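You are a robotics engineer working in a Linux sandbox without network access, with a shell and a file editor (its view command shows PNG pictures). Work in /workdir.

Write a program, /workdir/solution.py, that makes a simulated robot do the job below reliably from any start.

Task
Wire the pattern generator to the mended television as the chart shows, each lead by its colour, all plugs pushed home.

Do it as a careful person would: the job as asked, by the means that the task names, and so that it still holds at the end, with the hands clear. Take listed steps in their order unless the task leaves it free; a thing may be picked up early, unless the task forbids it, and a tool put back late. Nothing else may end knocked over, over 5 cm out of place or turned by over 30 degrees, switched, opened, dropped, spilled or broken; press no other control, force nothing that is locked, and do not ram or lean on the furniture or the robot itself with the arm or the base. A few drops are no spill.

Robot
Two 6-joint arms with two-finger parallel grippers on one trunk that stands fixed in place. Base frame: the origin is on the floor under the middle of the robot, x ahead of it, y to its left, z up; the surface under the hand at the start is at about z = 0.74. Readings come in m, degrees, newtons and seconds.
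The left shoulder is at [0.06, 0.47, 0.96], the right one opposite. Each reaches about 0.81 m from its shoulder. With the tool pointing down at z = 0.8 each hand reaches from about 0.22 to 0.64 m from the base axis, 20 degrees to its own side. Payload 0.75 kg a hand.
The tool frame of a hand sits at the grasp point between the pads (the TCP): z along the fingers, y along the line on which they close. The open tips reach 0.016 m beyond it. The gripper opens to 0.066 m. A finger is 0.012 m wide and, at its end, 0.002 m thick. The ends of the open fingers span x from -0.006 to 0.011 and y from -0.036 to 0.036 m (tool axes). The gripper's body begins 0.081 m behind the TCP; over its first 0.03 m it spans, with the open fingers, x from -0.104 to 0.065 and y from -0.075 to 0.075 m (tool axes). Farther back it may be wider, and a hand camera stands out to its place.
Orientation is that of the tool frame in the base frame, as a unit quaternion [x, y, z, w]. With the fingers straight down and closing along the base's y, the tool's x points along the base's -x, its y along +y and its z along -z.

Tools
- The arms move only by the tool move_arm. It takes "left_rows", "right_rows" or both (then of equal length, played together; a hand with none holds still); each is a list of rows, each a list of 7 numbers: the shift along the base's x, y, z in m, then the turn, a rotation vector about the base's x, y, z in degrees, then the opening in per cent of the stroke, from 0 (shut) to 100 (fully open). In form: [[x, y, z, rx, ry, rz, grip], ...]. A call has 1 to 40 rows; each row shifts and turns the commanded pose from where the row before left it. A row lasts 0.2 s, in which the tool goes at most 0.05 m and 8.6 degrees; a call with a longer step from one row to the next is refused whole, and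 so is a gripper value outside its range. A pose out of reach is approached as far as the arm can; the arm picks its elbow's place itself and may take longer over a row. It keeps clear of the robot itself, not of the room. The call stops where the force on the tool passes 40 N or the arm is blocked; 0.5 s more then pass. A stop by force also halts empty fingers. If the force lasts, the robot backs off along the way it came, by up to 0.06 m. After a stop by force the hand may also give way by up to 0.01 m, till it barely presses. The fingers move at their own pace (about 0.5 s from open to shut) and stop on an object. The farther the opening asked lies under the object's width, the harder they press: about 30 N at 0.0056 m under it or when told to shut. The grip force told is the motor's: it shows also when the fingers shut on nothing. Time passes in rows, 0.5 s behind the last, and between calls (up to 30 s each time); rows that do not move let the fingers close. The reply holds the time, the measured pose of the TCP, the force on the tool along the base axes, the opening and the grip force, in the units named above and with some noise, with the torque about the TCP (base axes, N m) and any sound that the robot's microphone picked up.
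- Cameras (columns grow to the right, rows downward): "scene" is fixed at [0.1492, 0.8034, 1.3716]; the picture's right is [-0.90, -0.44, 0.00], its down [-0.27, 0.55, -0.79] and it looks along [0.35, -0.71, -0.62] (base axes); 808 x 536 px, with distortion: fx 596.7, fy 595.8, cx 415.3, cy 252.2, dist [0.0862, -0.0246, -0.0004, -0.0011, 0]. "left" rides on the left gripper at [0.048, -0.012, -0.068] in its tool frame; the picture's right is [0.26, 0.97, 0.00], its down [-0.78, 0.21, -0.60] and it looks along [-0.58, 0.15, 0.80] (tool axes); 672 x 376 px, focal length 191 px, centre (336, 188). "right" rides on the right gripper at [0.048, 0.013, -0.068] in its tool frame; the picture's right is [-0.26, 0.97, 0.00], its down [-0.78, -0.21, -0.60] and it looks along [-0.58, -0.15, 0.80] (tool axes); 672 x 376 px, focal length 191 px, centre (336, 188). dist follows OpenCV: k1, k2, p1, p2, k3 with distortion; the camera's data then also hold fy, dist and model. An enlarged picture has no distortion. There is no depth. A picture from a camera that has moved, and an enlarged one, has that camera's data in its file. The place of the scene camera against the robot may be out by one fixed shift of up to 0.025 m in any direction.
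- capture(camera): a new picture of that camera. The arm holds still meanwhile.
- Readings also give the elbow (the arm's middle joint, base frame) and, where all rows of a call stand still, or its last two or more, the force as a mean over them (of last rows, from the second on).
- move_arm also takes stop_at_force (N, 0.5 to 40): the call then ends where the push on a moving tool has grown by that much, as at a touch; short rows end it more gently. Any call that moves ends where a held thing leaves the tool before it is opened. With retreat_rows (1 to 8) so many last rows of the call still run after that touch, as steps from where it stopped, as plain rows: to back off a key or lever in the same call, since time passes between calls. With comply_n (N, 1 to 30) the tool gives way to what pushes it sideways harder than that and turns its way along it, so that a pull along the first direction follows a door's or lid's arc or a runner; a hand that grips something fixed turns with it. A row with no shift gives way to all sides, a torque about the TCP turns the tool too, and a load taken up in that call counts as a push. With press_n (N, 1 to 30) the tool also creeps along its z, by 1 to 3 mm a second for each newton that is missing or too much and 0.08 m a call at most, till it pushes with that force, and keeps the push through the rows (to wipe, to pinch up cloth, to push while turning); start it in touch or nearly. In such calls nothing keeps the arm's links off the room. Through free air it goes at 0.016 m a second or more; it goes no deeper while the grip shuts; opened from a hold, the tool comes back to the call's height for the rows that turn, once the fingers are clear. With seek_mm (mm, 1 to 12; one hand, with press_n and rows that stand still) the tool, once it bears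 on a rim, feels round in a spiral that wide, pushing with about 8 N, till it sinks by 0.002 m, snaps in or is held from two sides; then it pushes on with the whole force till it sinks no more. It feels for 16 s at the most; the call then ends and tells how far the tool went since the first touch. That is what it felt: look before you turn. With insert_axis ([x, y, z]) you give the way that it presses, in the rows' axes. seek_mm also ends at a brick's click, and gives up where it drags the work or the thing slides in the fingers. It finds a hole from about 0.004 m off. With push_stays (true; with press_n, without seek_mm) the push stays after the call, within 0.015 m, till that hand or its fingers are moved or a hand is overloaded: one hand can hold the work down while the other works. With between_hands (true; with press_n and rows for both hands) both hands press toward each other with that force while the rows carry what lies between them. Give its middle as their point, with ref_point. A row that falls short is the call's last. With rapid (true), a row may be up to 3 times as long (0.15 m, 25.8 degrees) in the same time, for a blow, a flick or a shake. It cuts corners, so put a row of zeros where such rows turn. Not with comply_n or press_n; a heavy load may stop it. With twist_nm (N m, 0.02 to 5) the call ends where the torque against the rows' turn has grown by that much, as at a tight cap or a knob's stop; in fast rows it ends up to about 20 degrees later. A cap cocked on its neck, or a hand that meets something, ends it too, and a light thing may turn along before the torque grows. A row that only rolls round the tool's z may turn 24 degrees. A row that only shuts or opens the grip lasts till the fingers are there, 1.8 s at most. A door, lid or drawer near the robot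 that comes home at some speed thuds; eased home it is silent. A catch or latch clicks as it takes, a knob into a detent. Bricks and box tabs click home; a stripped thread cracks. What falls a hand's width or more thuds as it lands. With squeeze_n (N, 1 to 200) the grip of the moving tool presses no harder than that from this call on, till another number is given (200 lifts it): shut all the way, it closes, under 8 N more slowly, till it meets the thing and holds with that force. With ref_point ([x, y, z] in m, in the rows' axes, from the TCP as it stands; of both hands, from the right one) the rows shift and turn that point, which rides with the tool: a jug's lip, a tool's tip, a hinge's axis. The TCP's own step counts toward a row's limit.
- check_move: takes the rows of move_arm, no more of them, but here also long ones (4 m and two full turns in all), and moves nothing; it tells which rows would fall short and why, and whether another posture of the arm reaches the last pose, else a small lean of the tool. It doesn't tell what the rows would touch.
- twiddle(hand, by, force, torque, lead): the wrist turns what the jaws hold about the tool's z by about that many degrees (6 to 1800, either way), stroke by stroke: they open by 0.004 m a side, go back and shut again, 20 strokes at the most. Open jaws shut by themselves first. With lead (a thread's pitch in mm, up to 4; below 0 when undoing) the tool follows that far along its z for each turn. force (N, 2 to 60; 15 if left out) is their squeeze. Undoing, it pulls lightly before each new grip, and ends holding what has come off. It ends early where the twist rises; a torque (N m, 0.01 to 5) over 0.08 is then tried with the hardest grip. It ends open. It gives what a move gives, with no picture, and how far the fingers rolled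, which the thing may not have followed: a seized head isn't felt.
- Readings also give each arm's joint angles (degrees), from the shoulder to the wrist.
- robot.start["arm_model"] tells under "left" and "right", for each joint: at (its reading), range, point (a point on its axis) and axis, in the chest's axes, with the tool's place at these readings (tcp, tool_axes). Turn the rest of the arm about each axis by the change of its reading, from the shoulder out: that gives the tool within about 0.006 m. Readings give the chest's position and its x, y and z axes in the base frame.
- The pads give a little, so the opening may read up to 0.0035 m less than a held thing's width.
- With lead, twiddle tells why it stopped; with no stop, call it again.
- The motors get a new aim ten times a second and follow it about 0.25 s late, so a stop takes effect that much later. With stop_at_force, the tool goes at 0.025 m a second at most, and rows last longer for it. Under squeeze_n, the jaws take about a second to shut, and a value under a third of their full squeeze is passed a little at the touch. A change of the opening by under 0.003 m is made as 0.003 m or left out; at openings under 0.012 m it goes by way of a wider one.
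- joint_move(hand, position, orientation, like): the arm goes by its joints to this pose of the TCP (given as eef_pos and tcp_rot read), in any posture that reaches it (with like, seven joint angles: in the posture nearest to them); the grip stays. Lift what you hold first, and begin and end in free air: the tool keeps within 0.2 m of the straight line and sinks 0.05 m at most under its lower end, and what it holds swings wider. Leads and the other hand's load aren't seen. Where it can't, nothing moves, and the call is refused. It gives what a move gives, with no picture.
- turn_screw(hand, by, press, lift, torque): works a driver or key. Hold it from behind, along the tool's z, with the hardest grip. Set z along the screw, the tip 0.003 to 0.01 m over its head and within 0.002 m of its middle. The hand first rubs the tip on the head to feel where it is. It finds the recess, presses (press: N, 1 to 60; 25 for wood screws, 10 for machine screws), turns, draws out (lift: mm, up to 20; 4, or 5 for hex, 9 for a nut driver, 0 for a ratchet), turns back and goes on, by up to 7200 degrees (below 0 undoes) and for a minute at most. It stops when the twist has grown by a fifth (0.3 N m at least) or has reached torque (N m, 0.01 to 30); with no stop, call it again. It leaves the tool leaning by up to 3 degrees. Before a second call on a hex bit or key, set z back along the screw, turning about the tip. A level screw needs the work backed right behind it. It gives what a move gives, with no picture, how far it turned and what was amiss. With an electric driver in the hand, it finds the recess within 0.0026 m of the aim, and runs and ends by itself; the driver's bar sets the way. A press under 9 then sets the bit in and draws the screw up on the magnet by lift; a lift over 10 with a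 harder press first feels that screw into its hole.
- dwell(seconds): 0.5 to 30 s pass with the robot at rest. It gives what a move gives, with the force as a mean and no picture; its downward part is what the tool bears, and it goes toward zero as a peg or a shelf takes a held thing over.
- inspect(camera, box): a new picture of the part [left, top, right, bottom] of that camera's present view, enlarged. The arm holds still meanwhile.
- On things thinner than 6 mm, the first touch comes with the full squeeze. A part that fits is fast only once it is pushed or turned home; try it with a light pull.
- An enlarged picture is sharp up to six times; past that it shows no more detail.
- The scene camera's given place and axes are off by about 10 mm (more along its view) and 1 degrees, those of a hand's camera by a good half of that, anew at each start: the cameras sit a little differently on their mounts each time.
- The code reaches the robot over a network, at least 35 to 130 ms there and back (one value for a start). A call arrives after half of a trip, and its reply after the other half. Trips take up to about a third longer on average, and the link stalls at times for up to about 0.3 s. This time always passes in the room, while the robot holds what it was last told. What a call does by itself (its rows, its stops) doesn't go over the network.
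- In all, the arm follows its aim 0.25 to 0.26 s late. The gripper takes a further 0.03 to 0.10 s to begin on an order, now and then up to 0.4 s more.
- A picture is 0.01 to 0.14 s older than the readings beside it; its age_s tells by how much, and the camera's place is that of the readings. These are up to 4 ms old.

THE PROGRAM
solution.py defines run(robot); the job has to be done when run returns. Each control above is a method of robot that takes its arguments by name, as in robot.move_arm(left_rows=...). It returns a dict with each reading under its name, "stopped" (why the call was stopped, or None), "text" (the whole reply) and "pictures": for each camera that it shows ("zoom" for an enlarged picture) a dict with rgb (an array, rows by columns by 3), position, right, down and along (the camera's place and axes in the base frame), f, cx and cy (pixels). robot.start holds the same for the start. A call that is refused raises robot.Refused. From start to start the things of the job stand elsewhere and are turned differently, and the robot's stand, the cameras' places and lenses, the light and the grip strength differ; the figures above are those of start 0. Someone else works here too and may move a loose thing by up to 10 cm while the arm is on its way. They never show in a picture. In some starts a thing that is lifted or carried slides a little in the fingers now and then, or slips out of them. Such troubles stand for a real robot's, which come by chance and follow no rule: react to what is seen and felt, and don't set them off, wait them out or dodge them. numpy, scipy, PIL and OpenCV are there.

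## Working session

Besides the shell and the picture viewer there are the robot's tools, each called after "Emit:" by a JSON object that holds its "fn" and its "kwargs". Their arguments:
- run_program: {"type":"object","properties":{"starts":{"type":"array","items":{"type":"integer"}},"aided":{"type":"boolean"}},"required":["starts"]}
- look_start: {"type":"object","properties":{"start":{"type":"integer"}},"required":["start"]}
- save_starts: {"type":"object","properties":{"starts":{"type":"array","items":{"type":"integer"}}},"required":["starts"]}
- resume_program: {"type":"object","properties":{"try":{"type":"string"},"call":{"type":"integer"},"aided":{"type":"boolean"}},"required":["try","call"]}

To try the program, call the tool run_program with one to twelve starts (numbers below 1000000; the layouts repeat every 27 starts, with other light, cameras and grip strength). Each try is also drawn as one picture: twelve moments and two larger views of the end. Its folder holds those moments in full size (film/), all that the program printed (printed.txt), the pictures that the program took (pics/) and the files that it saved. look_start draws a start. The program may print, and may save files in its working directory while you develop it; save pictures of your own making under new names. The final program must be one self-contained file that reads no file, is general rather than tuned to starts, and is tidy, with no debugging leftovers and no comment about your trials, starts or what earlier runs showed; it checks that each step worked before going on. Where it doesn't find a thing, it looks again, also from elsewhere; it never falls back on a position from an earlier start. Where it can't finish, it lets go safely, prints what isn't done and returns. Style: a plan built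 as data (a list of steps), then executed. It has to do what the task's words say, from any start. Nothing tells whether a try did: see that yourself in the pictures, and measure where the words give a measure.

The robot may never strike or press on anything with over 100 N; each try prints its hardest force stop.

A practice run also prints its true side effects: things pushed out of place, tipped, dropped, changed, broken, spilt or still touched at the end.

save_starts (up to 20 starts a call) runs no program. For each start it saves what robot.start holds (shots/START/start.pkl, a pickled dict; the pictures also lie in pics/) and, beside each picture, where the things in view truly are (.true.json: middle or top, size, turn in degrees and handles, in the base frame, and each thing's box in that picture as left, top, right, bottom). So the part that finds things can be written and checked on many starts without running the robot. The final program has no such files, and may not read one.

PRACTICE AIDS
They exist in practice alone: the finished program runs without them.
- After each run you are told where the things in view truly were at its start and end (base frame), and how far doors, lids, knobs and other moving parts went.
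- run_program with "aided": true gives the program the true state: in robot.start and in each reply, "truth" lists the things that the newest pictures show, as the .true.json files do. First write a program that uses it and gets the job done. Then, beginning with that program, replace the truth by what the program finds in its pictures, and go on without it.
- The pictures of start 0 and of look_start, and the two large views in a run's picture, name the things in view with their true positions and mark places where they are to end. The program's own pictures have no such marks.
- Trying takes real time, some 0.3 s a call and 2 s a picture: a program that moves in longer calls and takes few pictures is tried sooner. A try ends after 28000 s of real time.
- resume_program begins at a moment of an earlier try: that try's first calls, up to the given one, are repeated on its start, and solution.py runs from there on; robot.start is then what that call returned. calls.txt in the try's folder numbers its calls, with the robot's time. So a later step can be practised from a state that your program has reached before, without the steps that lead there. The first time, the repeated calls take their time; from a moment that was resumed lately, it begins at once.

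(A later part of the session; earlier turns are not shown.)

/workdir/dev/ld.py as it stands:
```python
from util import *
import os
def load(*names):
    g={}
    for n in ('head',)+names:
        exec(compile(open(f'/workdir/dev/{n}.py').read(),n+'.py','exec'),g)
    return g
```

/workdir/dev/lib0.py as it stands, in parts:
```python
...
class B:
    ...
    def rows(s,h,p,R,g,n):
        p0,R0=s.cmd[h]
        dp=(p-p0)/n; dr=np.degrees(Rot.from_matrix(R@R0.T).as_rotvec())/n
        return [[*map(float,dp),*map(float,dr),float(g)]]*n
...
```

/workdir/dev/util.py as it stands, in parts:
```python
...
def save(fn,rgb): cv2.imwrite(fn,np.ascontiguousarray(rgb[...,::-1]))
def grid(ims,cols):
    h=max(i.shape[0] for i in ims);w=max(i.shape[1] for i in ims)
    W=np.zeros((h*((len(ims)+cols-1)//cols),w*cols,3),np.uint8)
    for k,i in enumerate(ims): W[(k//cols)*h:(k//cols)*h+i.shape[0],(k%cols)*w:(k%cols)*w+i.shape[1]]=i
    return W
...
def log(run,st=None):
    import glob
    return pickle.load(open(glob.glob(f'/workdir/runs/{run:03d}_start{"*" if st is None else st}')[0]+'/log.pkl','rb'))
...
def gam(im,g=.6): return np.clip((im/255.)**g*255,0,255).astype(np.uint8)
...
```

```bash
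cd /workdir/dev && tail -c +28800 v_job.py; cat v_run.py; cat rec.py
```

```text
    if post is None:
                raise Trouble(f"the {hand.side} hand can't get before the socket")
            self.go(hand, post, extra, margin=0.01)
            panel = self.see_device(hand, device, "near")
            panel = self.see_device(hand, device, "far") if panel is None else panel
            if panel is None:
                self.find(hand, device)
            elif np.linalg.norm(gap(before, device.pose)[:3]) < 0.025:
                return panel
        raise Trouble(f"the {device.name}'s panel isn't to be made out")

    def measure(self, hand, socket, held, strict=True):
        """Look at the panel and the held plug. Gives the plug's pose in the fingers."""
        edge_on = (inv(socket.pose) @ hand.camera())[0, 3] > -0.008
        if (edge_on or self.see_device(hand, socket.device, "close") is None) and strict:
            raise Trouble("the socket isn't to be made out")
        held = self.in_hand(hand, SHAPES[socket.colour], held, inv(hand.camera()) @ socket.device.pose)
        if held is None:
            raise Trouble("its plug has slipped in the fingers")
        dev_log("measure", inv(socket.pose) @ hand.pose @ held, held)  #D
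        return held

    def enter(self, hand, socket, held, spin):
        """Lead the held plug's pin into the socket. Gives its pose in the fingers; sets the depth."""
        shape = SHAPES[socket.colour]

        def goal(depth, up=0.0):
            return socket.pose @ frame(rot("x", spin), (depth, 0, up)) @ inv(held)

        def depth():
            return tip_at(socket, hand, held)[0]

        def entered():
            return min(depth(), shape.pin) if snapped(hand) or depth() > 0.003 else None

        def advance(step, gain=0.4):
            if not hand.creep(goal(depth() + step), held[:3, 3], socket.pose[:3, 0], gain):
                raise Trouble("the hand was stopped before the socket")
            dev_log("advance", step, tip_at(socket, hand, held), hand.force @ socket.pose[:3, :3])  #D

        def lean(forces, until, feeling=0.0):
            for force in hand.push(goal(0), held[:3, 3], socket.pose[:3, 0], forces, feeling):
                dev_log("push", force, tip_at(socket, hand, held), hand.heard, np.round(hand.force @ socket.pose[:3, :3]), np.degrees(gap(goal(0), hand.pose)[3:]).round(1))  #D
                if snapped(hand) or depth() > until or np.linalg.norm(tip_at(socket, hand, held)[1:]) > 0.003:
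                    break

        self.face(hand, socket, shape.balls(held))
        hand.slide(goal(-0.04, 0.02), 0.015)
        for _ in range(4):
            hand.slide(goal(-0.026, 0.002), 0.01)
            held = self.measure(hand, socket, held, strict=False)
            if not is_firm(shape, held):
                break
            advance(max(0.003, -0.018 - depth()), 1)
            for _ in range(3):
                advance(np.clip(-0.007 - depth(), 0.002, 0.004))
            held = self.measure(hand, socket, held)
            hand.strain, hand.heard = np.zeros(6), ""
            for _ in range(8):
                if depth() > 0.002 or hand.held_back(held[:3, 3], socket.pose[:3, 0]) > 0.0025 and depth() > -0.001:
                    break
                advance(0.0028 if depth() < -0.0005 else 0.002)
            if -0.001 < depth() < 0.003:
                lean((3, 4, 5), 0.003, feeling=2.0)
            if depth() > min(0.003, shape.pin - 0.0078):
                lean((6, 9, 12), shape.pin + 0.001)
            hand.relax()
            socket.snapped, socket.depth = snapped(hand), entered()
            if not socket.snapped:
                held = self.measure(hand, socket, held, strict=False)
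                socket.depth = entered()
            if socket.filled:
                break
            self.draw_back(hand, socket, held)
        return held

    def draw_back(self, hand, socket, held):
        """Take the held plug straight away from the panel."""
        axes = socket.pose[:3, :3]
        depth = tip_at(socket, hand, held)[0]
        if depth > -0.03:
            hand.slide(moved_by(hand.pose, axes @ [min(-0.004, -0.008 - depth), 0, 0]), 0.005)
            hand.slide(moved_by(hand.pose, axes @ [-0.034 - tip_at(socket, hand, held)[0], 0, 0.006]), 0.01)

    def let_go(self, hand, socket):
        hand.grip(0.025)
        hand.slide(moved_by(hand.pose, hand.pose[:3, :3] @ [0, 0, -0.028]), 0.008)

    def check(self, socket):
        """See whether a plug is in the socket, and how far."""
        hand = self.viewer(socket)
        shape, collar = SHAPES[socket.colour], SHAPES[socket.colour].parts[1, 0]
        tries = grid_of(np.arange(-12, 1.1, 1) / 1000, [-0.001, 0, 0.001], [-0.002, 0, 0.001],
                        np.radians([-5, 0]), [0])
        self.use(hand).opening = 0.025
        socket.home = stranger = False
        for aside in (0, 0.04 * hand.sign, -0.03 * hand.sign):
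            panel = self.face(hand, socket, aside=aside)
            mouth = panel @ socket.device.panel.socket(socket.name)
            view = hand.look(apply(hand.camera() @ mouth, [(0, 0, 0), (-shape.length, 0, 0)]), 0.012)
            seen, quality = shape.fit(view, mouth @ frame(origin=(shape.pin, 0, 0)),
                                      np.array([0.01, 0.002, 0.002, 0.1, 0.1]), tries, panel)
            dev_log("plugfit", "black" if shape is COAX else "red", seen, quality)  #D
            eye, point = inv(mouth)[:3, 3], apply(inv(mouth) @ seen, (-collar, 0, 0))
            on_axis = eye + (point - eye) * eye[2] / (eye[2] - point[2])
            dev_log("say", "check", round(quality, 2), (1000 * (on_axis + [collar, 0, 0])).round(1), (1000 * point[2]).round(1), socket.snapped)  #D
            if quality > 0.6 and abs(point[2]) < 0.005 and abs(on_axis[1]) < 0.003:
                socket.depth = on_axis[0] + collar
                stranger = not shape.is_coloured(view, seen, socket.colour)
                if not stranger:
                    socket.snapped &= socket.depth > shape.pin - 0.003
                    socket.home = socket.snapped
                    return
        if stranger:
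            raise Trouble("the plug in the socket has another colour")
        socket.depth, socket.snapped = None, False

    def press_home(self, socket):
        """Take the plug that sticks in the socket behind its shoulder, and push till it snaps home."""
        hand, shape, axis = self.viewer(socket), SHAPES[socket.colour], socket.pose[:3, 0]
        for tilt in (30, 24, 18, 36):
            held = inv(reaching((0.0005 - shape.length, 0, 0), 0, tilt) @ frame(origin=(0, 0, 0.0065 - TIP_Z)))
            spin = self.seating(hand, socket, held, [(socket.depth, 0, 0), (socket.depth - 0.014, 0, 0.026)])
            if spin is not None:
                break
        else:
            raise Trouble("the hand has no room to push its plug home")
        point = apply(held, (-shape.length, 0, 0))

        def goal(up=0.0):
            return socket.pose @ frame(rot("x", spin), (socket.depth, 0, 0)) @ frame(origin=(0, 0, up)) @ inv(held)

        hand.opening, hand.heard = 0.024, ""
        hand.slide(moved_by(goal(0.026), -0.004 * axis), 0.015)
        self.see_device(hand, socket.device, "close")
        for up, gain in ((0.016, 1), (0.007, 0.6), (0.002, 0.5), (0, 0.5)):
            hand.creep(goal(up), point, -socket.pose[:3, 2], gain)
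        force, lacking = 0, shape.pin - socket.depth
        try:
            hand.grip(0)
            dev_log("say", "regrip", hand.width, (1000 * apply(inv(goal()) @ hand.pose, point) - 1000 * point).round(1))  #D
            if hand.width > 0.002 and not snapped(hand):
                inward = rot("z", -80 * socket.device.panel.socket(socket.name)[1, 3])
                most = socket.device.bears if hand.width > 0.004 else 15
                for force, made in hand.work_in(point, socket.pose[:3, :3] @ inward, most):
                    dev_log("push", force, tip_at(socket, hand, held), hand.heard, np.round(hand.force @ socket.pose[:3, :3]), np.degrees(gap(goal(), hand.pose)[3:]).round(1), hand.width)  #D
                    if snapped(hand) or made[0] > max(lacking, 0) + 0.003 or abs(made[1]) > 0.0035:
                        break
                print(force, end="")  #D
                hand.relax()
        finally:
            self.let_go(hand, socket)
        socket.snapped = snapped(hand) or force >= 19 and lacking < 0.0012

    def viewer(self, socket):
        """The hand that sees to a socket: the one that filled it, else one that can face it."""
        hand = self.hands[socket.device.side]
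        return socket.hand or (hand if self.post(hand, socket) is not None else self.other(hand))

    def fetch(self, socket, aside=False):
        """Take the socket's plug off the table. It ends in the socket, or in a better place."""
        if self.lacking(socket.colour) > 0:
            self.survey([socket.colour], socket.pose[:2, 3])
        plug = self.plug_for(socket)
        if plug is None:
            self.check(socket)
            if socket.filled:
                return
            raise Trouble("its plug isn't to be found")
        choice = self.get_over(plug, socket) if len(plug.blocked) < 3 else None
        if choice is None:
            print("tow;", end=" ")  #D
            return self.tow(plug, socket)
        hand, hold, opening = choice
        dev_log("hold", str(socket), hand.side, hold.__dict__, opening, aside)  #D
        print(socket.colour[0] + socket.device.name[0] + hand.side[0], round(hold.cost, 1), end=" ")  #D
        held = self.take(hand, plug, hold, opening)
        try:
            if not aside and hand.width < 2 * plug.shape.radius and is_firm(plug.shape, held):
                spin = self.seating(hand, socket, held)
                held = held if spin is None else self.enter(hand, socket, held, spin)
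        finally:
            if socket.filled:
                socket.hand = hand
                self.loose.remove(plug)
                self.let_go(hand, socket)
            else:
                self.put_back(hand, socket, plug, hold, held)

    def put_back(self, hand, socket, plug, hold, held):
        """Lay a plug that can't be plugged in as it is held on the table."""
        try:
            if np.linalg.norm(tip_at(socket, hand, held)[1:]) < 0.015:
                self.draw_back(hand, socket, held)
            if hand.width > 0.002:
                self.lay_down(hand, plug, hold, held, self.free_spot(plug, socket, hand, hold))
                print("laid;", end=" ")  #D
                return
        except Trouble:
            hand.slide(moved_by(hand.pose, UP * (TABLE + 0.025 - hand.pose[2, 3])), 0.008)
        self.loose.remove(plug)
        hand.grip(0.025)
        hand.slide(moved_by(hand.pose, UP * max(0.01, TABLE + 0.1 - hand.pose[2, 3])), 0.012)

    def put_aside(self, socket):
        """Lay the socket's plug where no other plug will be in the way of taking it."""
        self.fetch(socket, aside=True)

    def heed_pops(self):
        """After the sound of a plug coming out, see which one it was."""
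        if any(hand.popped for hand in self.hands.values()):
            for hand in self.hands.values():
                hand.popped = False
            for socket in [socket for socket in self.sockets if socket.home]:
                self.check(socket)
                if not socket.home:
                    raise Trouble(f"{socket} has been pulled out")

    def connect(self, socket):
        """Bring the socket's plug into it and home."""
        for _ in range(4):
            if not socket.filled:
                self.heed_pops()
                self.fetch(socket)
        if not socket.filled:
            raise Trouble("its plug hasn't gone into the socket")
        self.check(socket)
        for _ in range(3):
            if socket.filled and not socket.home:
                print("p", end="")  #D
                self.press_home(socket)
                self.check(socket)
        if not socket.home:
            raise Trouble("its plug doesn't go home" if socket.filled else "its plug has come out again")
        print(" in;", end=" ")  #D

    def verify(self, socket):
        """See that a plug which was pushed home is still there."""
        self.check(socket)
        if not socket.home:
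            raise Trouble("its plug has come loose")

    def order(self, sockets):
        """The sockets in the order of work, each with whether its plug is only to be put aside.

        Plugs that lie close to the sockets go first, before other plugs and leads hang over them.
        """
        mouths = np.array([socket.pose[:2, 3] for socket in self.sockets])
        plugs = {socket: Plug(socket.colour, self.plug_for(socket).pose)
                 for socket in sockets if not socket.filled and self.plug_for(socket)}
        done, efforts, turns = [], {}, []

        def nearness(socket):
            if socket not in plugs:
                return 0.0 if socket.filled else 1.0
            own = np.linalg.norm(socket.pose[:2, 3] - plugs[socket].centre[:2])
            return np.linalg.norm(mouths - plugs[socket].centre[:2], axis=1).min() + 0.1 * own

        def effort(socket, taken):
            close = frozenset(other for other in taken if other is not socket
                              and np.linalg.norm(plugs[socket].centre[:2] - other.pose[:2, 3]) < 0.17)
            if (socket, close) not in efforts:
                choice = self.choose_hold(plugs[socket], socket, self.boxes() + [other.box() for other in close])
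                efforts[socket, close] = choice[0] if choice else np.inf
            return efforts[socket, close]

        def hinders(socket):
            return any(effort(other, done + [socket]) > effort(other, done) + 2 for other in plugs)

        waiting = sorted(sockets, key=lambda socket: (socket.setbacks, nearness(socket)))
        while waiting:
            socket = next((socket for socket in waiting if not hinders(socket)), None)
            if socket is None:
                socket = min(plugs, key=nearness)
                turns.append((socket, True))
            else:
                turns.append((socket, False))
                waiting.remove(socket)
                done.append(socket)
            plugs.pop(socket, None)
        return turns

    def withdraw(self, hand):
        """Open the hand and take it well away from the work."""
        hand.opening = max(hand.opening, 0.03)
        try:
            self.park(hand)
        except Trouble:
            hand.slide(moved_by(hand.pose, (-0.03, 0, max(0.02, TABLE + 0.16 - hand.pose[2, 3]))), 0.015)
            self.park(hand)
# ---------------------------------------------------------------- the plan

Step = namedtuple("Step", "aim action subject")
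MOST_SETBACKS = 5


def preparation(job):
    hands, devices = job.hands.values(), job.devices.values()
    return ([Step(f"calibrate the {hand.side} camera", job.learn_mount, hand) for hand in hands]
            + [Step(f"find the {device.name}", job.locate, device) for device in devices]
            + [Step(f"calibrate the {hand.side} arm", job.learn_arm, hand) for hand in hands]
            + [Step("look for the plugs", job.survey, tuple(SHAPES))])


def wiring(job):
    """The steps that are still to do, as things stand."""
    sockets = [socket for socket in job.sockets if socket.setbacks < MOST_SETBACKS]
    steps = [Step(f"make room for {socket}", job.put_aside, socket) if aside
             else Step(f"connect {socket}", job.connect, socket)
             for socket, aside in job.order([socket for socket in sockets if not socket.home])]
    sockets.sort(key=lambda socket: socket.device.name)
    return steps + [Step(f"confirm {socket}", job.verify, socket) for socket in sockets]


def leaving(job):
    return [Step(f"withdraw the {hand.side} hand", job.withdraw, hand) for hand in job.hands.values()]


def execute(robot, steps, tries=1):
    """Do the steps in their order. Gives the first that doesn't work out, or None."""
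    for step in steps:
        for _ in range(tries):
            try:
                step.action(step.subject)
                break
            except (Trouble, robot.Refused) as trouble:
                dev_log("trouble", str(trouble))  #D
                print(f"Could not {step.aim}: {trouble}.")
        else:
            return step
    return None


def run(robot):
    job = Job(robot)
    if execute(robot, preparation(job), tries=3) is None:
        print("found", len(job.loose))  #D
        while failed := execute(robot, wiring(job)):
            failed.subject.setbacks += 1
    for step in leaving(job):
        execute(robot, [step], tries=2)
    undone = [str(socket) for socket in job.sockets if not socket.home]
    print("Not done: " + "; ".join(undone) + "." if undone else "All eight plugs are home, as the chart shows.")

import pickle as _pickle, traceback as _tb, time as _time
class _Rec:
    def __init__(s,r): s.r=r; s.start=r.start; s.Refused=r.Refused; s.n=0
    def __getattr__(s,name):
        f=getattr(s.r,name)
        def g(**k):
            r=f(**k); s.n+=1
            q=dict(r); q['pictures']={c:{a:(cv2.imencode('.png',b,[cv2.IMWRITE_PNG_COMPRESSION,1])[1] if a=='rgb' else b) for a,b in p.items()} for c,p in (r.get('pictures') or {}).items()}
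            DEV.append(('call',(s.n,name,k,q))); return r
        return g
_run=run
def run(robot):
    DEV.append(('start',robot.start))
    t=_time.process_time()
    try: _run(_Rec(robot))
    except Exception: print(_tb.format_exc()[-900:])
    finally:
        print('cpu',round(_time.process_time()-t))
        _pickle.dump(DEV,open('log.pkl','wb'))
```

```bash
cd /workdir/dev && cat tr.py shspot.py t_prop.py; ls ../runs/040_start46 | head; python tr.py 40 46 | grep -v -E "plugfit|panelfit" | cut -c1-170 | sed -n 1,10p
```

```text
from ld import *
import sys
g=load('v_core'); globals().update(g)
def f(v,k=1e3,d=1): return '['+' '.join('%.*f'%(d,x*k) for x in v)+']'
def hs(H):
    if H is None: return 'None'
    a,t=H[:3,0],H[:3,3]; back=t[0]/a[0]; c=t-back*a
    return 'back%.1f bite%.1f y%.1f tilt%.1f yaw%.1f'%(back*1e3,16-c[2]*1e3,c[1]*1e3,np.degrees(np.arcsin(a[2])),np.degrees(a[1]))
def trace(run,st,a=0,b=10**9,skip=()):
    n=0
    for k,v in log(run,st):
        if k=='call':
            n=v[0]
            if a<=n<=b and (v[3]['stopped'] or v[3].get('heard')): print(n,'STOP',str(v[3]['stopped'])[:95],v[3].get('heard'))
        elif k=='note' and a<=n<=b and v[0] not in skip:
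            t=v[0]
            if t=='measure': print(n,t,f(v[1][:3,3]),f(rotvec(v[1][:3,:3]),57.3),hs(v[2]))
            elif t=='advance': print(n,' adv %.1f'%(v[1]*1e3),f(v[2]),f(v[3],1,0))
            elif t=='push': print(n,t,v[1],f(v[2]),v[3:])
            elif t=='down': print(n,t,'%.1f'%(v[1]*1e3),f(v[2][:3]),f(v[2][3:],57.3),f(v[3],1,0))
            elif t=='taken': print(n,t,v[1],v[2],hs(v[3]))
            elif t=='hold': print(n,'HOLD',v[1],v[2],'tilt%.0f roll%.0f back%.0f raised%.1f bite%.1f open%.0f'%(np.degrees(np.arcsin(v[3]['frame'][0,2])),v[3]['roll'],v[3]['back']*1e3,v[3]['raised']*1e3,v[3]['bite']*1e3,v[4]*1e3),v[5])
            elif t=='survey': print(n,t,v[1],'%.2f'%v[2],f(v[3],1e3,0),v[4])
            elif t=='plugfit': print(n,' fit %.2f'%v[3])
            elif t=='match': print(n,' match',v[2],'%.2f'%v[3],f(v[4],1,2))
            elif t in('trouble','say'): print(n,'!!',*v[1:])
if __name__=='__main__':
    a=sys.argv[1:]; trace(*[int(x) for x in a if x.isdigit()],skip=[x for x in a if not x.isdigit()])
from util import *
import sys
run=int(sys.argv[1]); ims=[]
for a in sys.argv[2:]:
  st,lo,hi=map(int,a.split(':')); n=0
  for k,v in log(run,st):
    if k=='call': n=v[0]
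    if k!='note' or not lo<=n<=hi: continue
    if v[0]=='spots': maps=v[1]
    if v[0]=='hold': H=v
    if v[0]=='say' and v[1]=='spot':
        c,h,sp,cost=v[2:]; C=np.array([.2,c[1]-.17]); can=np.zeros((340,330,3),np.float32); got=np.zeros((340,330))
        for im,seen,cl,corner in maps:
            M=np.float32([[1,0,1e3*(corner[0]-C[0])],[0,1,1e3*(corner[1]-C[1])]]); w=lambda x:cv2.warpAffine(np.float32(x),M,(330,340))
            s=(w(seen)>.9)&(got==0); can[s]=w(im)[s]; got+=s
        can=gam(np.clip(can,0,255).astype(np.uint8),.7).copy()
        for p,hh,col in((c,h,(0,255,0)),(sp,sp[2],(255,0,255))):
            u=(np.array(p[:2])-C)*1e3; d=np.array([np.cos(np.radians(hh)),np.sin(np.radians(hh))])
            cv2.arrowedLine(can,tuple(map(int,u-20*d)),tuple(map(int,u+30*d)),col,1,cv2.LINE_AA)
        can=np.ascontiguousarray(can.transpose(1,0,2)[::-1,::-1]); cv2.putText(can,'%d:%d b%.0f c%.2f'%(st,n,H[3]['back']*1e3,cost),(2,14),0,.5,(255,0,255),1); ims.append(can)
save('/tmp/o.png',grid(ims[:12],4)); print(len(ims))
from ld import *
import sys,pickle,time
g=load('v_core','v_panel','v_hand','v_arm','v_bench','v_plug','v_job'); globals().update(g)
class R:
    def __init__(s,start): s.start=start
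def cases(run,st,state=None,want=lambda v:not v[4]):
    L=dlog(run,st); start=[v for k,v in L if k=='start'][0]
    if state:
        S=pickle.load(open('states/%s.pkl'%state,'rb')); start=S['start']
    b=Lookout(R(start))
    if state:
        for s,d in S['hands'].items(): b.hands[s].__dict__.update(d)
        for n,(p,m) in S['devices'].items(): b.devices[n].pose=p
    for k,v in L:
        if k=='call':
            n,name,kw,r=v
            if name=='move_arm':
                for h in b.hands.values():
                    if h.side+'_rows' in kw: h.note(r)
            else: hand=b.hands[kw['camera']]; last=r
        elif k=='note':
            if v[0]=='mount': b.hands[v[1]].mount=v[2][0]
            if v[0]=='adjust':
                for h,o in zip(b.hands.values(),np.radians(v[1]).reshape(2,6)): h.offsets=o
                for nme,p in v[3].items(): b.devices[nme].pose=p
            if v[0]=='survey' and want(v):
                hand.robot=type('F',(),{'inspect':staticmethod(lambda **k:last)})
                t=time.time(); DEV.clear()
                p=b.confirm(hand,v[1],frame(origin=v[3])@frame(origin=(SHAPES[v[1]].middle,0,0)))
                print(run,st,n,v[1],'%.2f'%v[2],' '.join('%.2f'%x[1][3] for x in DEV if x[1][0]=='plugfit'),p and (p.centre.round(3),round(heading_of(p.pose)),round(pitch_of(p.pose))),'%.1fs'%(time.time()-t))
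cases(36,35,'31_35_564')
for st in (29,31,34,35,37,38,42,48): cases(31,st,want=lambda v:not v[4] and v[2]>.74)
calls.txt
film
film.png
log.pkl
pics
printed.txt
solution.py
10  match far 0.80 [1.00 1.00]
11  match near 0.90 [1.00 1.00]
14  match far 0.77 [0.98 0.95]
15  match near 0.84 [1.00 1.00]
18  match near 0.81 [1.00 1.00]
20  match near 0.87 [0.99 0.99]
22  match near 0.90 [1.00 1.00]
24  match near 0.82 [0.99 0.99]
26  match near 0.89 [1.00 1.00]
28  match near 0.89 [1.00 1.00]
```

```bash
cd /workdir/dev && cat ../runs/040_start46/printed.txt; python - <<'E'
from util import *
n=0; ims=[]
for k,v in log(40,46):
    if k=='call': n=v[0]
    if k!='note': continue
    if v[0]=='hold': print(n,'HOLD',v[1],v[2],round(v[3]['back']*1e3),v[3]['firm'],round(v[3]['cost'],1))
    if v[0]=='clutter' and v[1]=='yellow' and 330<n<760:
        print(n,'clutter',np.round(np.array(v[4])*1e3))
        im=gam(np.clip(v[2],0,255).astype(np.uint8),.8); c=np.repeat((np.clip(v[3],0,1)*255).astype(np.uint8)[...,None],3,2)
        ims.append(cv2.resize(np.vstack([im,c]),None,fx=1.4,fy=1.4))
save('/tmp/o.png',grid(ims[:14],7))
E
```

```text
found 8
bgr 1.3 p13 in; ytr 0.0 p9 in; rtr 10.4 laid; rtr 0.3 p13 in; rgl 1.2 p13 in; ygl 11.4 laid; ygl 11.4 laid; ygl 11.4 laid; ygl 12.1 laid; Could not connect the yellow lead in VIDEO of the generator: its plug hasn't gone into the socket.
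Could not connect the white lead in LEFT of the generator: its plug is no longer where it was seen.
btr 0.3 p13 in; wtr 1.6 laid; wtr 0.6 p13 in; ygl 12.1 laid; ygl 11.4 laid; ygl 12.1 laid; ygl 0.0 p17 in; wgl 0.6 p15 in; All eight plugs are home, as the chart shows.
cpu 93
73 HOLD the black lead in RF OUT of the generator right 30 True 1.3
138 HOLD the yellow lead in VIDEO of the television right 34 True 0.0
200 HOLD the red lead in RIGHT of the television right 32 False 10.4
225 HOLD the red lead in RIGHT of the television right 34 True 0.3
291 HOLD the red lead in RIGHT of the generator left 34 True 1.2
354 clutter []
357 clutter []
357 HOLD the yellow lead in VIDEO of the generator left 18 False 11.4
380 clutter []
380 HOLD the yellow lead in VIDEO of the generator left 18 False 11.4
405 clutter []
408 clutter []
408 HOLD the yellow lead in VIDEO of the generator left 18 False 11.4
432 clutter []
432 HOLD the yellow lead in VIDEO of the generator left 11 False 12.1
464 HOLD the black lead in AERIAL of the television right 30 True 0.3
548 HOLD the white lead in LEFT of the television right 34 True 1.6
573 HOLD the white lead in LEFT of the television right 34 True 0.6
636 clutter []
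636 HOLD the yellow lead in VIDEO of the generator left 11 False 12.1
662 clutter []
662 HOLD the yellow lead in VIDEO of the generator left 18 False 11.4
688 clutter []
688 HOLD the yellow lead in VIDEO of the generator left 11 False 12.1
713 clutter []
713 HOLD the yellow lead in VIDEO of the generator left 34 True 0.0
786 HOLD the white lead in LEFT of the generator left 34 True 0.6
```

View /tmp/o.png

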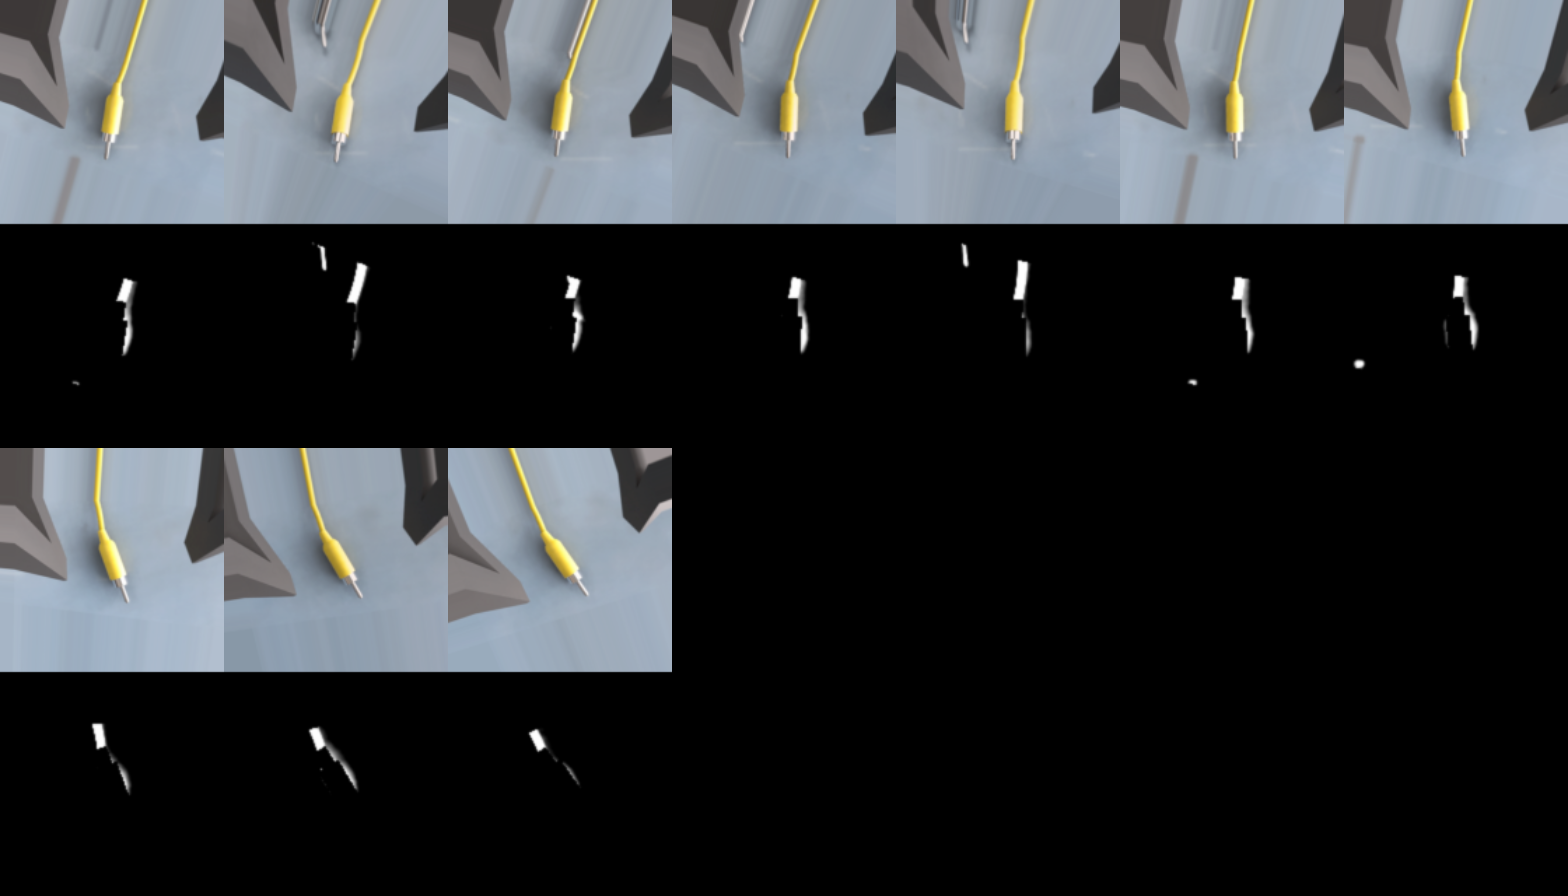

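```bash
cd /workdir/dev && cat ld.py util.py | head -60; cat > t_glow.py <<'E'
from util import *
import pickle,sys
out=[]
for run,sts in ((40,(45,46,47,49,50,51,52,53,54,71)),(38,(28,30,32,33,36,39,40,41,43,44))):
  for st in sts:
    n=0
    for k,v in log(run,st):
        if k=='call': n=v[0]
        if k=='note' and v[0]=='clutter': out.append((run,st,n,v[1],v[2].astype(np.float32),v[3].astype(np.float32),v[4]))
pickle.dump(out,open('/tmp/clut.pkl','wb')); print(len(out))
E
python t_glow.py; python - <<'E'
import pickle,numpy as np,cv2
O=pickle.load(open('/tmp/clut.pkl','rb'))
for run,st,n,c,im,cl,cr in O:
    if st==46 and n in (354,380,432):
        r,g,b=cv2.split(np.log(im+6)); warm=r-b; leafy=g-(r+b)/2; light=(r+g+b)/3
        np.set_printoptions(linewidth=250,precision=2,suppress=True)
        row=84
        print(n); print(warm[row,62:102]-warm[row,104]); print(leafy[row,62:102]-leafy[row,104]); print(light[row,62:102]-light[row,104])
E
```

```text
from util import *
import os
def load(*names):
    g={}
    for n in ('head',)+names:
        exec(compile(open(f'/workdir/dev/{n}.py').read(),n+'.py','exec'),g)
    return g
import numpy as np,pickle,cv2,json
np.set_printoptions(precision=4,suppress=True,linewidth=200)
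def start(s): return pickle.load(open(f'/workdir/shots/{s}/start.pkl','rb'))
def proj(c,P):
    d=np.asarray(P,float)-c['position']; z=d@c['along']
    x=(d@c['right'])/z;y=(d@c['down'])/z
    if 'dist' in c:
        k1,k2,p1,p2,k3=c['dist'];r=x*x+y*y;g=1+k1*r+k2*r*r
        x,y=x*g+2*p1*x*y+p2*(r+2*x*x),y*g+p1*(r+2*y*y)+2*p2*x*y
    return np.stack([c['cx']+c['f']*x,c['cy']+c.get('fy',c['f'])*y],-1)
def save(fn,rgb): cv2.imwrite(fn,np.ascontiguousarray(rgb[...,::-1]))
def grid(ims,cols):
    h=max(i.shape[0] for i in ims);w=max(i.shape[1] for i in ims)
    W=np.zeros((h*((len(ims)+cols-1)//cols),w*cols,3),np.uint8)
    for k,i in enumerate(ims): W[(k//cols)*h:(k//cols)*h+i.shape[0],(k%cols)*w:(k%cols)*w+i.shape[1]]=i
    return W
def ray(c,uv):
    uv=np.asarray(uv,float)
    x=(uv[...,0]-c['cx'])/c['f'];y=(uv[...,1]-c['cy'])/c.get('fy',c['f'])
    if 'dist' in c:
        q=cv2.undistortPoints(np.stack([x,y],-1).reshape(-1,1,2),np.eye(3),np.array(c['dist'])).reshape(uv.shape);x=q[...,0];y=q[...,1]
    return x[...,None]*c['right']+y[...,None]*c['down']+c['along']
def onz(c,uv,z):
    d=ray(c,uv); return c['position']+d*((z-c['position'][2])/d[...,2])[...,None]
def log(run,st=None):
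    import glob
    return pickle.load(open(glob.glob(f'/workdir/runs/{run:03d}_start{"*" if st is None else st}')[0]+'/log.pkl','rb'))
def pics(L,tag,name='inspect',cam=None):
    return [(k['camera'],list(r['pictures'].values())[0],r) for n,t,k,r in L if n==name and t==tag and (cam is None or k['camera']==cam)]
def gam(im,g=.6): return np.clip((im/255.)**g*255,0,255).astype(np.uint8)
def dlog(run,st=None):
    L=log(run,st)
    for k,v in L:
        if k=='call':
            for p in v[3]['pictures'].values(): p['rgb']=cv2.imdecode(p['rgb'],1)
    return L
def notes(L,*tags): return [v for k,v in L if k=='note' and v[0] in tags]
484
354
[0.02 0.03 0.03 0.02 0.02 0.02 0.03 0.04 0.04 0.04 0.06 0.46 1.33 1.71 1.7  1.59 1.54 1.58 1.45 1.04 0.66 0.39 0.3  0.36 0.35 0.25 0.2  0.18 0.17 0.15 0.13 0.09 0.06 0.03 0.01 0.01 0.   0.   0.   0.  ]
[-0.   -0.   -0.   -0.   -0.   -0.01 -0.01 -0.   -0.    0.    0.    0.09  0.4   0.57  0.56  0.51  0.49  0.52  0.51  0.39  0.24  0.11  0.07  0.1   0.08  0.03  0.03  0.03  0.03  0.02  0.02  0.02  0.01  0.01  0.01  0.01  0.    0.    0.   -0.  ]
[-0.31 -0.32 -0.34 -0.39 -0.44 -0.49 -0.53 -0.59 -0.63 -0.68 -0.74 -0.66 -0.5  -0.52 -0.47 -0.36 -0.22 -0.1   0.03  0.2   0.34  0.43  0.46  0.42  0.12 -0.08 -0.07 -0.04 -0.03 -0.02 -0.02 -0.02 -0.03 -0.02 -0.02 -0.01 -0.01 -0.01 -0.01 -0.01]
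380
[0.   0.01 0.01 0.02 0.03 0.03 0.02 0.03 0.04 0.05 0.07 0.14 0.79 1.53 1.7  1.63 1.53 1.54 1.61 1.48 1.05 0.63 0.36 0.32 0.39 0.32 0.21 0.17 0.16 0.14 0.12 0.09 0.06 0.04 0.02 0.01 0.01 0.01 0.01 0.  ]
[ 0.   -0.    0.    0.    0.    0.01  0.    0.01  0.01  0.01  0.01  0.01  0.2   0.5   0.57  0.54  0.49  0.49  0.53  0.51  0.38  0.23  0.1   0.08  0.11  0.07  0.03  0.02  0.02  0.02  0.02  0.01  0.01  0.01  0.01  0.01  0.01  0.    0.    0.  ]
[-0.43 -0.47 -0.51 -0.54 -0.57 -0.61 -0.64 -0.69 -0.74 -0.79 -0.86 -0.91 -0.66 -0.59 -0.57 -0.49 -0.36 -0.25 -0.16 -0.01  0.18  0.34  0.43  0.44  0.34 -0.03 -0.11 -0.09 -0.08 -0.06 -0.05 -0.05 -0.05 -0.04 -0.03 -0.02 -0.02 -0.02 -0.02 -0.02]
432
[ 0.01  0.01  0.01  0.    0.    0.    0.01  0.01  0.01  0.03  0.04  0.06  0.08  0.51  1.34  1.64  1.63  1.58  1.57  1.63  1.48  1.04  0.65  0.4   0.32  0.38  0.33  0.22  0.18  0.15  0.14  0.12  0.09  0.05  0.03  0.01  0.   -0.    0.    0.  ]
[ 0.   -0.   -0.   -0.01 -0.01 -0.01 -0.    0.    0.    0.    0.01 -0.    0.    0.1   0.4   0.54  0.53  0.5   0.5   0.54  0.53  0.4   0.24  0.12  0.08  0.11  0.07  0.03  0.03  0.03  0.03  0.03  0.02  0.01  0.01  0.    0.    0.    0.    0.  ]
[-0.31 -0.35 -0.4  -0.44 -0.47 -0.5  -0.53 -0.56 -0.61 -0.67 -0.76 -0.83 -0.87 -0.74 -0.54 -0.54 -0.5  -0.4  -0.26 -0.13  0.01  0.2   0.34  0.43  0.45  0.4   0.07 -0.06 -0.06 -0.05 -0.05 -0.04 -0.02 -0.02 -0.02 -0.02 -0.01 -0.01 -0.01 -0.01]
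```

```bash
cd /workdir/dev && cat > t_glow2.py <<'E'
from util import *
import pickle
def ramp(v,a,b): return np.clip((v-a)/(b-a),0,1)
O=pickle.load(open('/tmp/clut.pkl','rb')); ims=[]; rows=[]
for run,st,n,c,im,cl,cr in O:
    if c not in('yellow','red'): continue
    r,g,b=cv2.split(np.log(im+6)); warm=r-b; leafy=g-(r+b)/2
    ctr=np.zeros(warm.shape,bool); ctr[50:110,50:110]=1
    cool=np.percentile(warm[ctr],30); cloth=ctr&(abs(warm-cool)<.11); warm=warm-cool; leafy=leafy-np.median(leafy[cloth])
    y=ramp(warm,.5,.9)*ramp(leafy,.1,.25); rd=ramp(warm,.45,.8)*ramp(-leafy,.12,.28)
    glow=cv2.GaussianBlur(np.maximum(y,rd),(0,0),5)
    old=ramp(cv2.GaussianBlur(warm,(0,0),.6),.1,.18); new=ramp(cv2.GaussianBlur(warm,(0,0),.6)-.45*glow,.1,.18)
    new=cl*cv2.GaussianBlur(new,(0,0),.6)/(cv2.GaussianBlur(old,(0,0),.6)+1e-3)
    lost=((cl>.5)&(new<.4)&ctr).sum()
    rows.append((lost,run,st,n,c,im,cl,new))
rows.sort(key=lambda r:-r[0]); seen={}
print(len(rows),[ (r[2],r[0]) for r in rows[::6]])
for lost,run,st,n,c,im,cl,new in rows:
    if seen.get((st,c),0)>=1: continue
    seen[st,c]=seen.get((st,c),0)+1
    s=np.s_[35:125,35:125]; g3=lambda x:np.repeat((np.clip(x,0,1)*255).astype(np.uint8)[...,None],3,2)
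    a=gam(np.clip(im[s],0,255).astype(np.uint8),.8); m=np.stack([cl[s],new[s],new[s]],-1)
    t=cv2.resize(np.vstack([a,(np.clip(m,0,1)*255).astype(np.uint8)]),None,fx=1.7,fy=1.7); cv2.putText(t,'%d:%d'%(st,n),(2,14),0,.45,(255,0,255),1); ims.append(t)
save('/tmp/o.png',grid(ims[:30],10))
E
python t_glow2.py
```

```text
250 [(33, np.int64(142)), (71, np.int64(76)), (49, np.int64(65)), (33, np.int64(61)), (71, np.int64(54)), (43, np.int64(46)), (33, np.int64(38)), (53, np.int64(32)), (44, np.int64(28)), (71, np.int64(23)), (39, np.int64(19)), (44, np.int64(16)), (41, np.int64(13)), (32, np.int64(11)), (28, np.int64(10)), (53, np.int64(8)), (39, np.int64(7)), (32, np.int64(6)), (50, np.int64(5)), (41, np.int64(5)), (44, np.int64(5)), (52, np.int64(4)), (28, np.int64(4)), (33, np.int64(4)), (44, np.int64(4)), (50, np.int64(3)), (54, np.int64(3)), (36, np.int64(3)), (41, np.int64(3)), (46, np.int64(2)), (52, np.int64(2)), (32, np.int64(2)), (39, np.int64(2)), (43, np.int64(2)), (47, np.int64(1)), (52, np.int64(1)), (28, np.int64(1)), (40, np.int64(1)), (47, np.int64(0)), (54, np.int64(0)), (30, np.int64(0)), (39, np.int64(0))]
```

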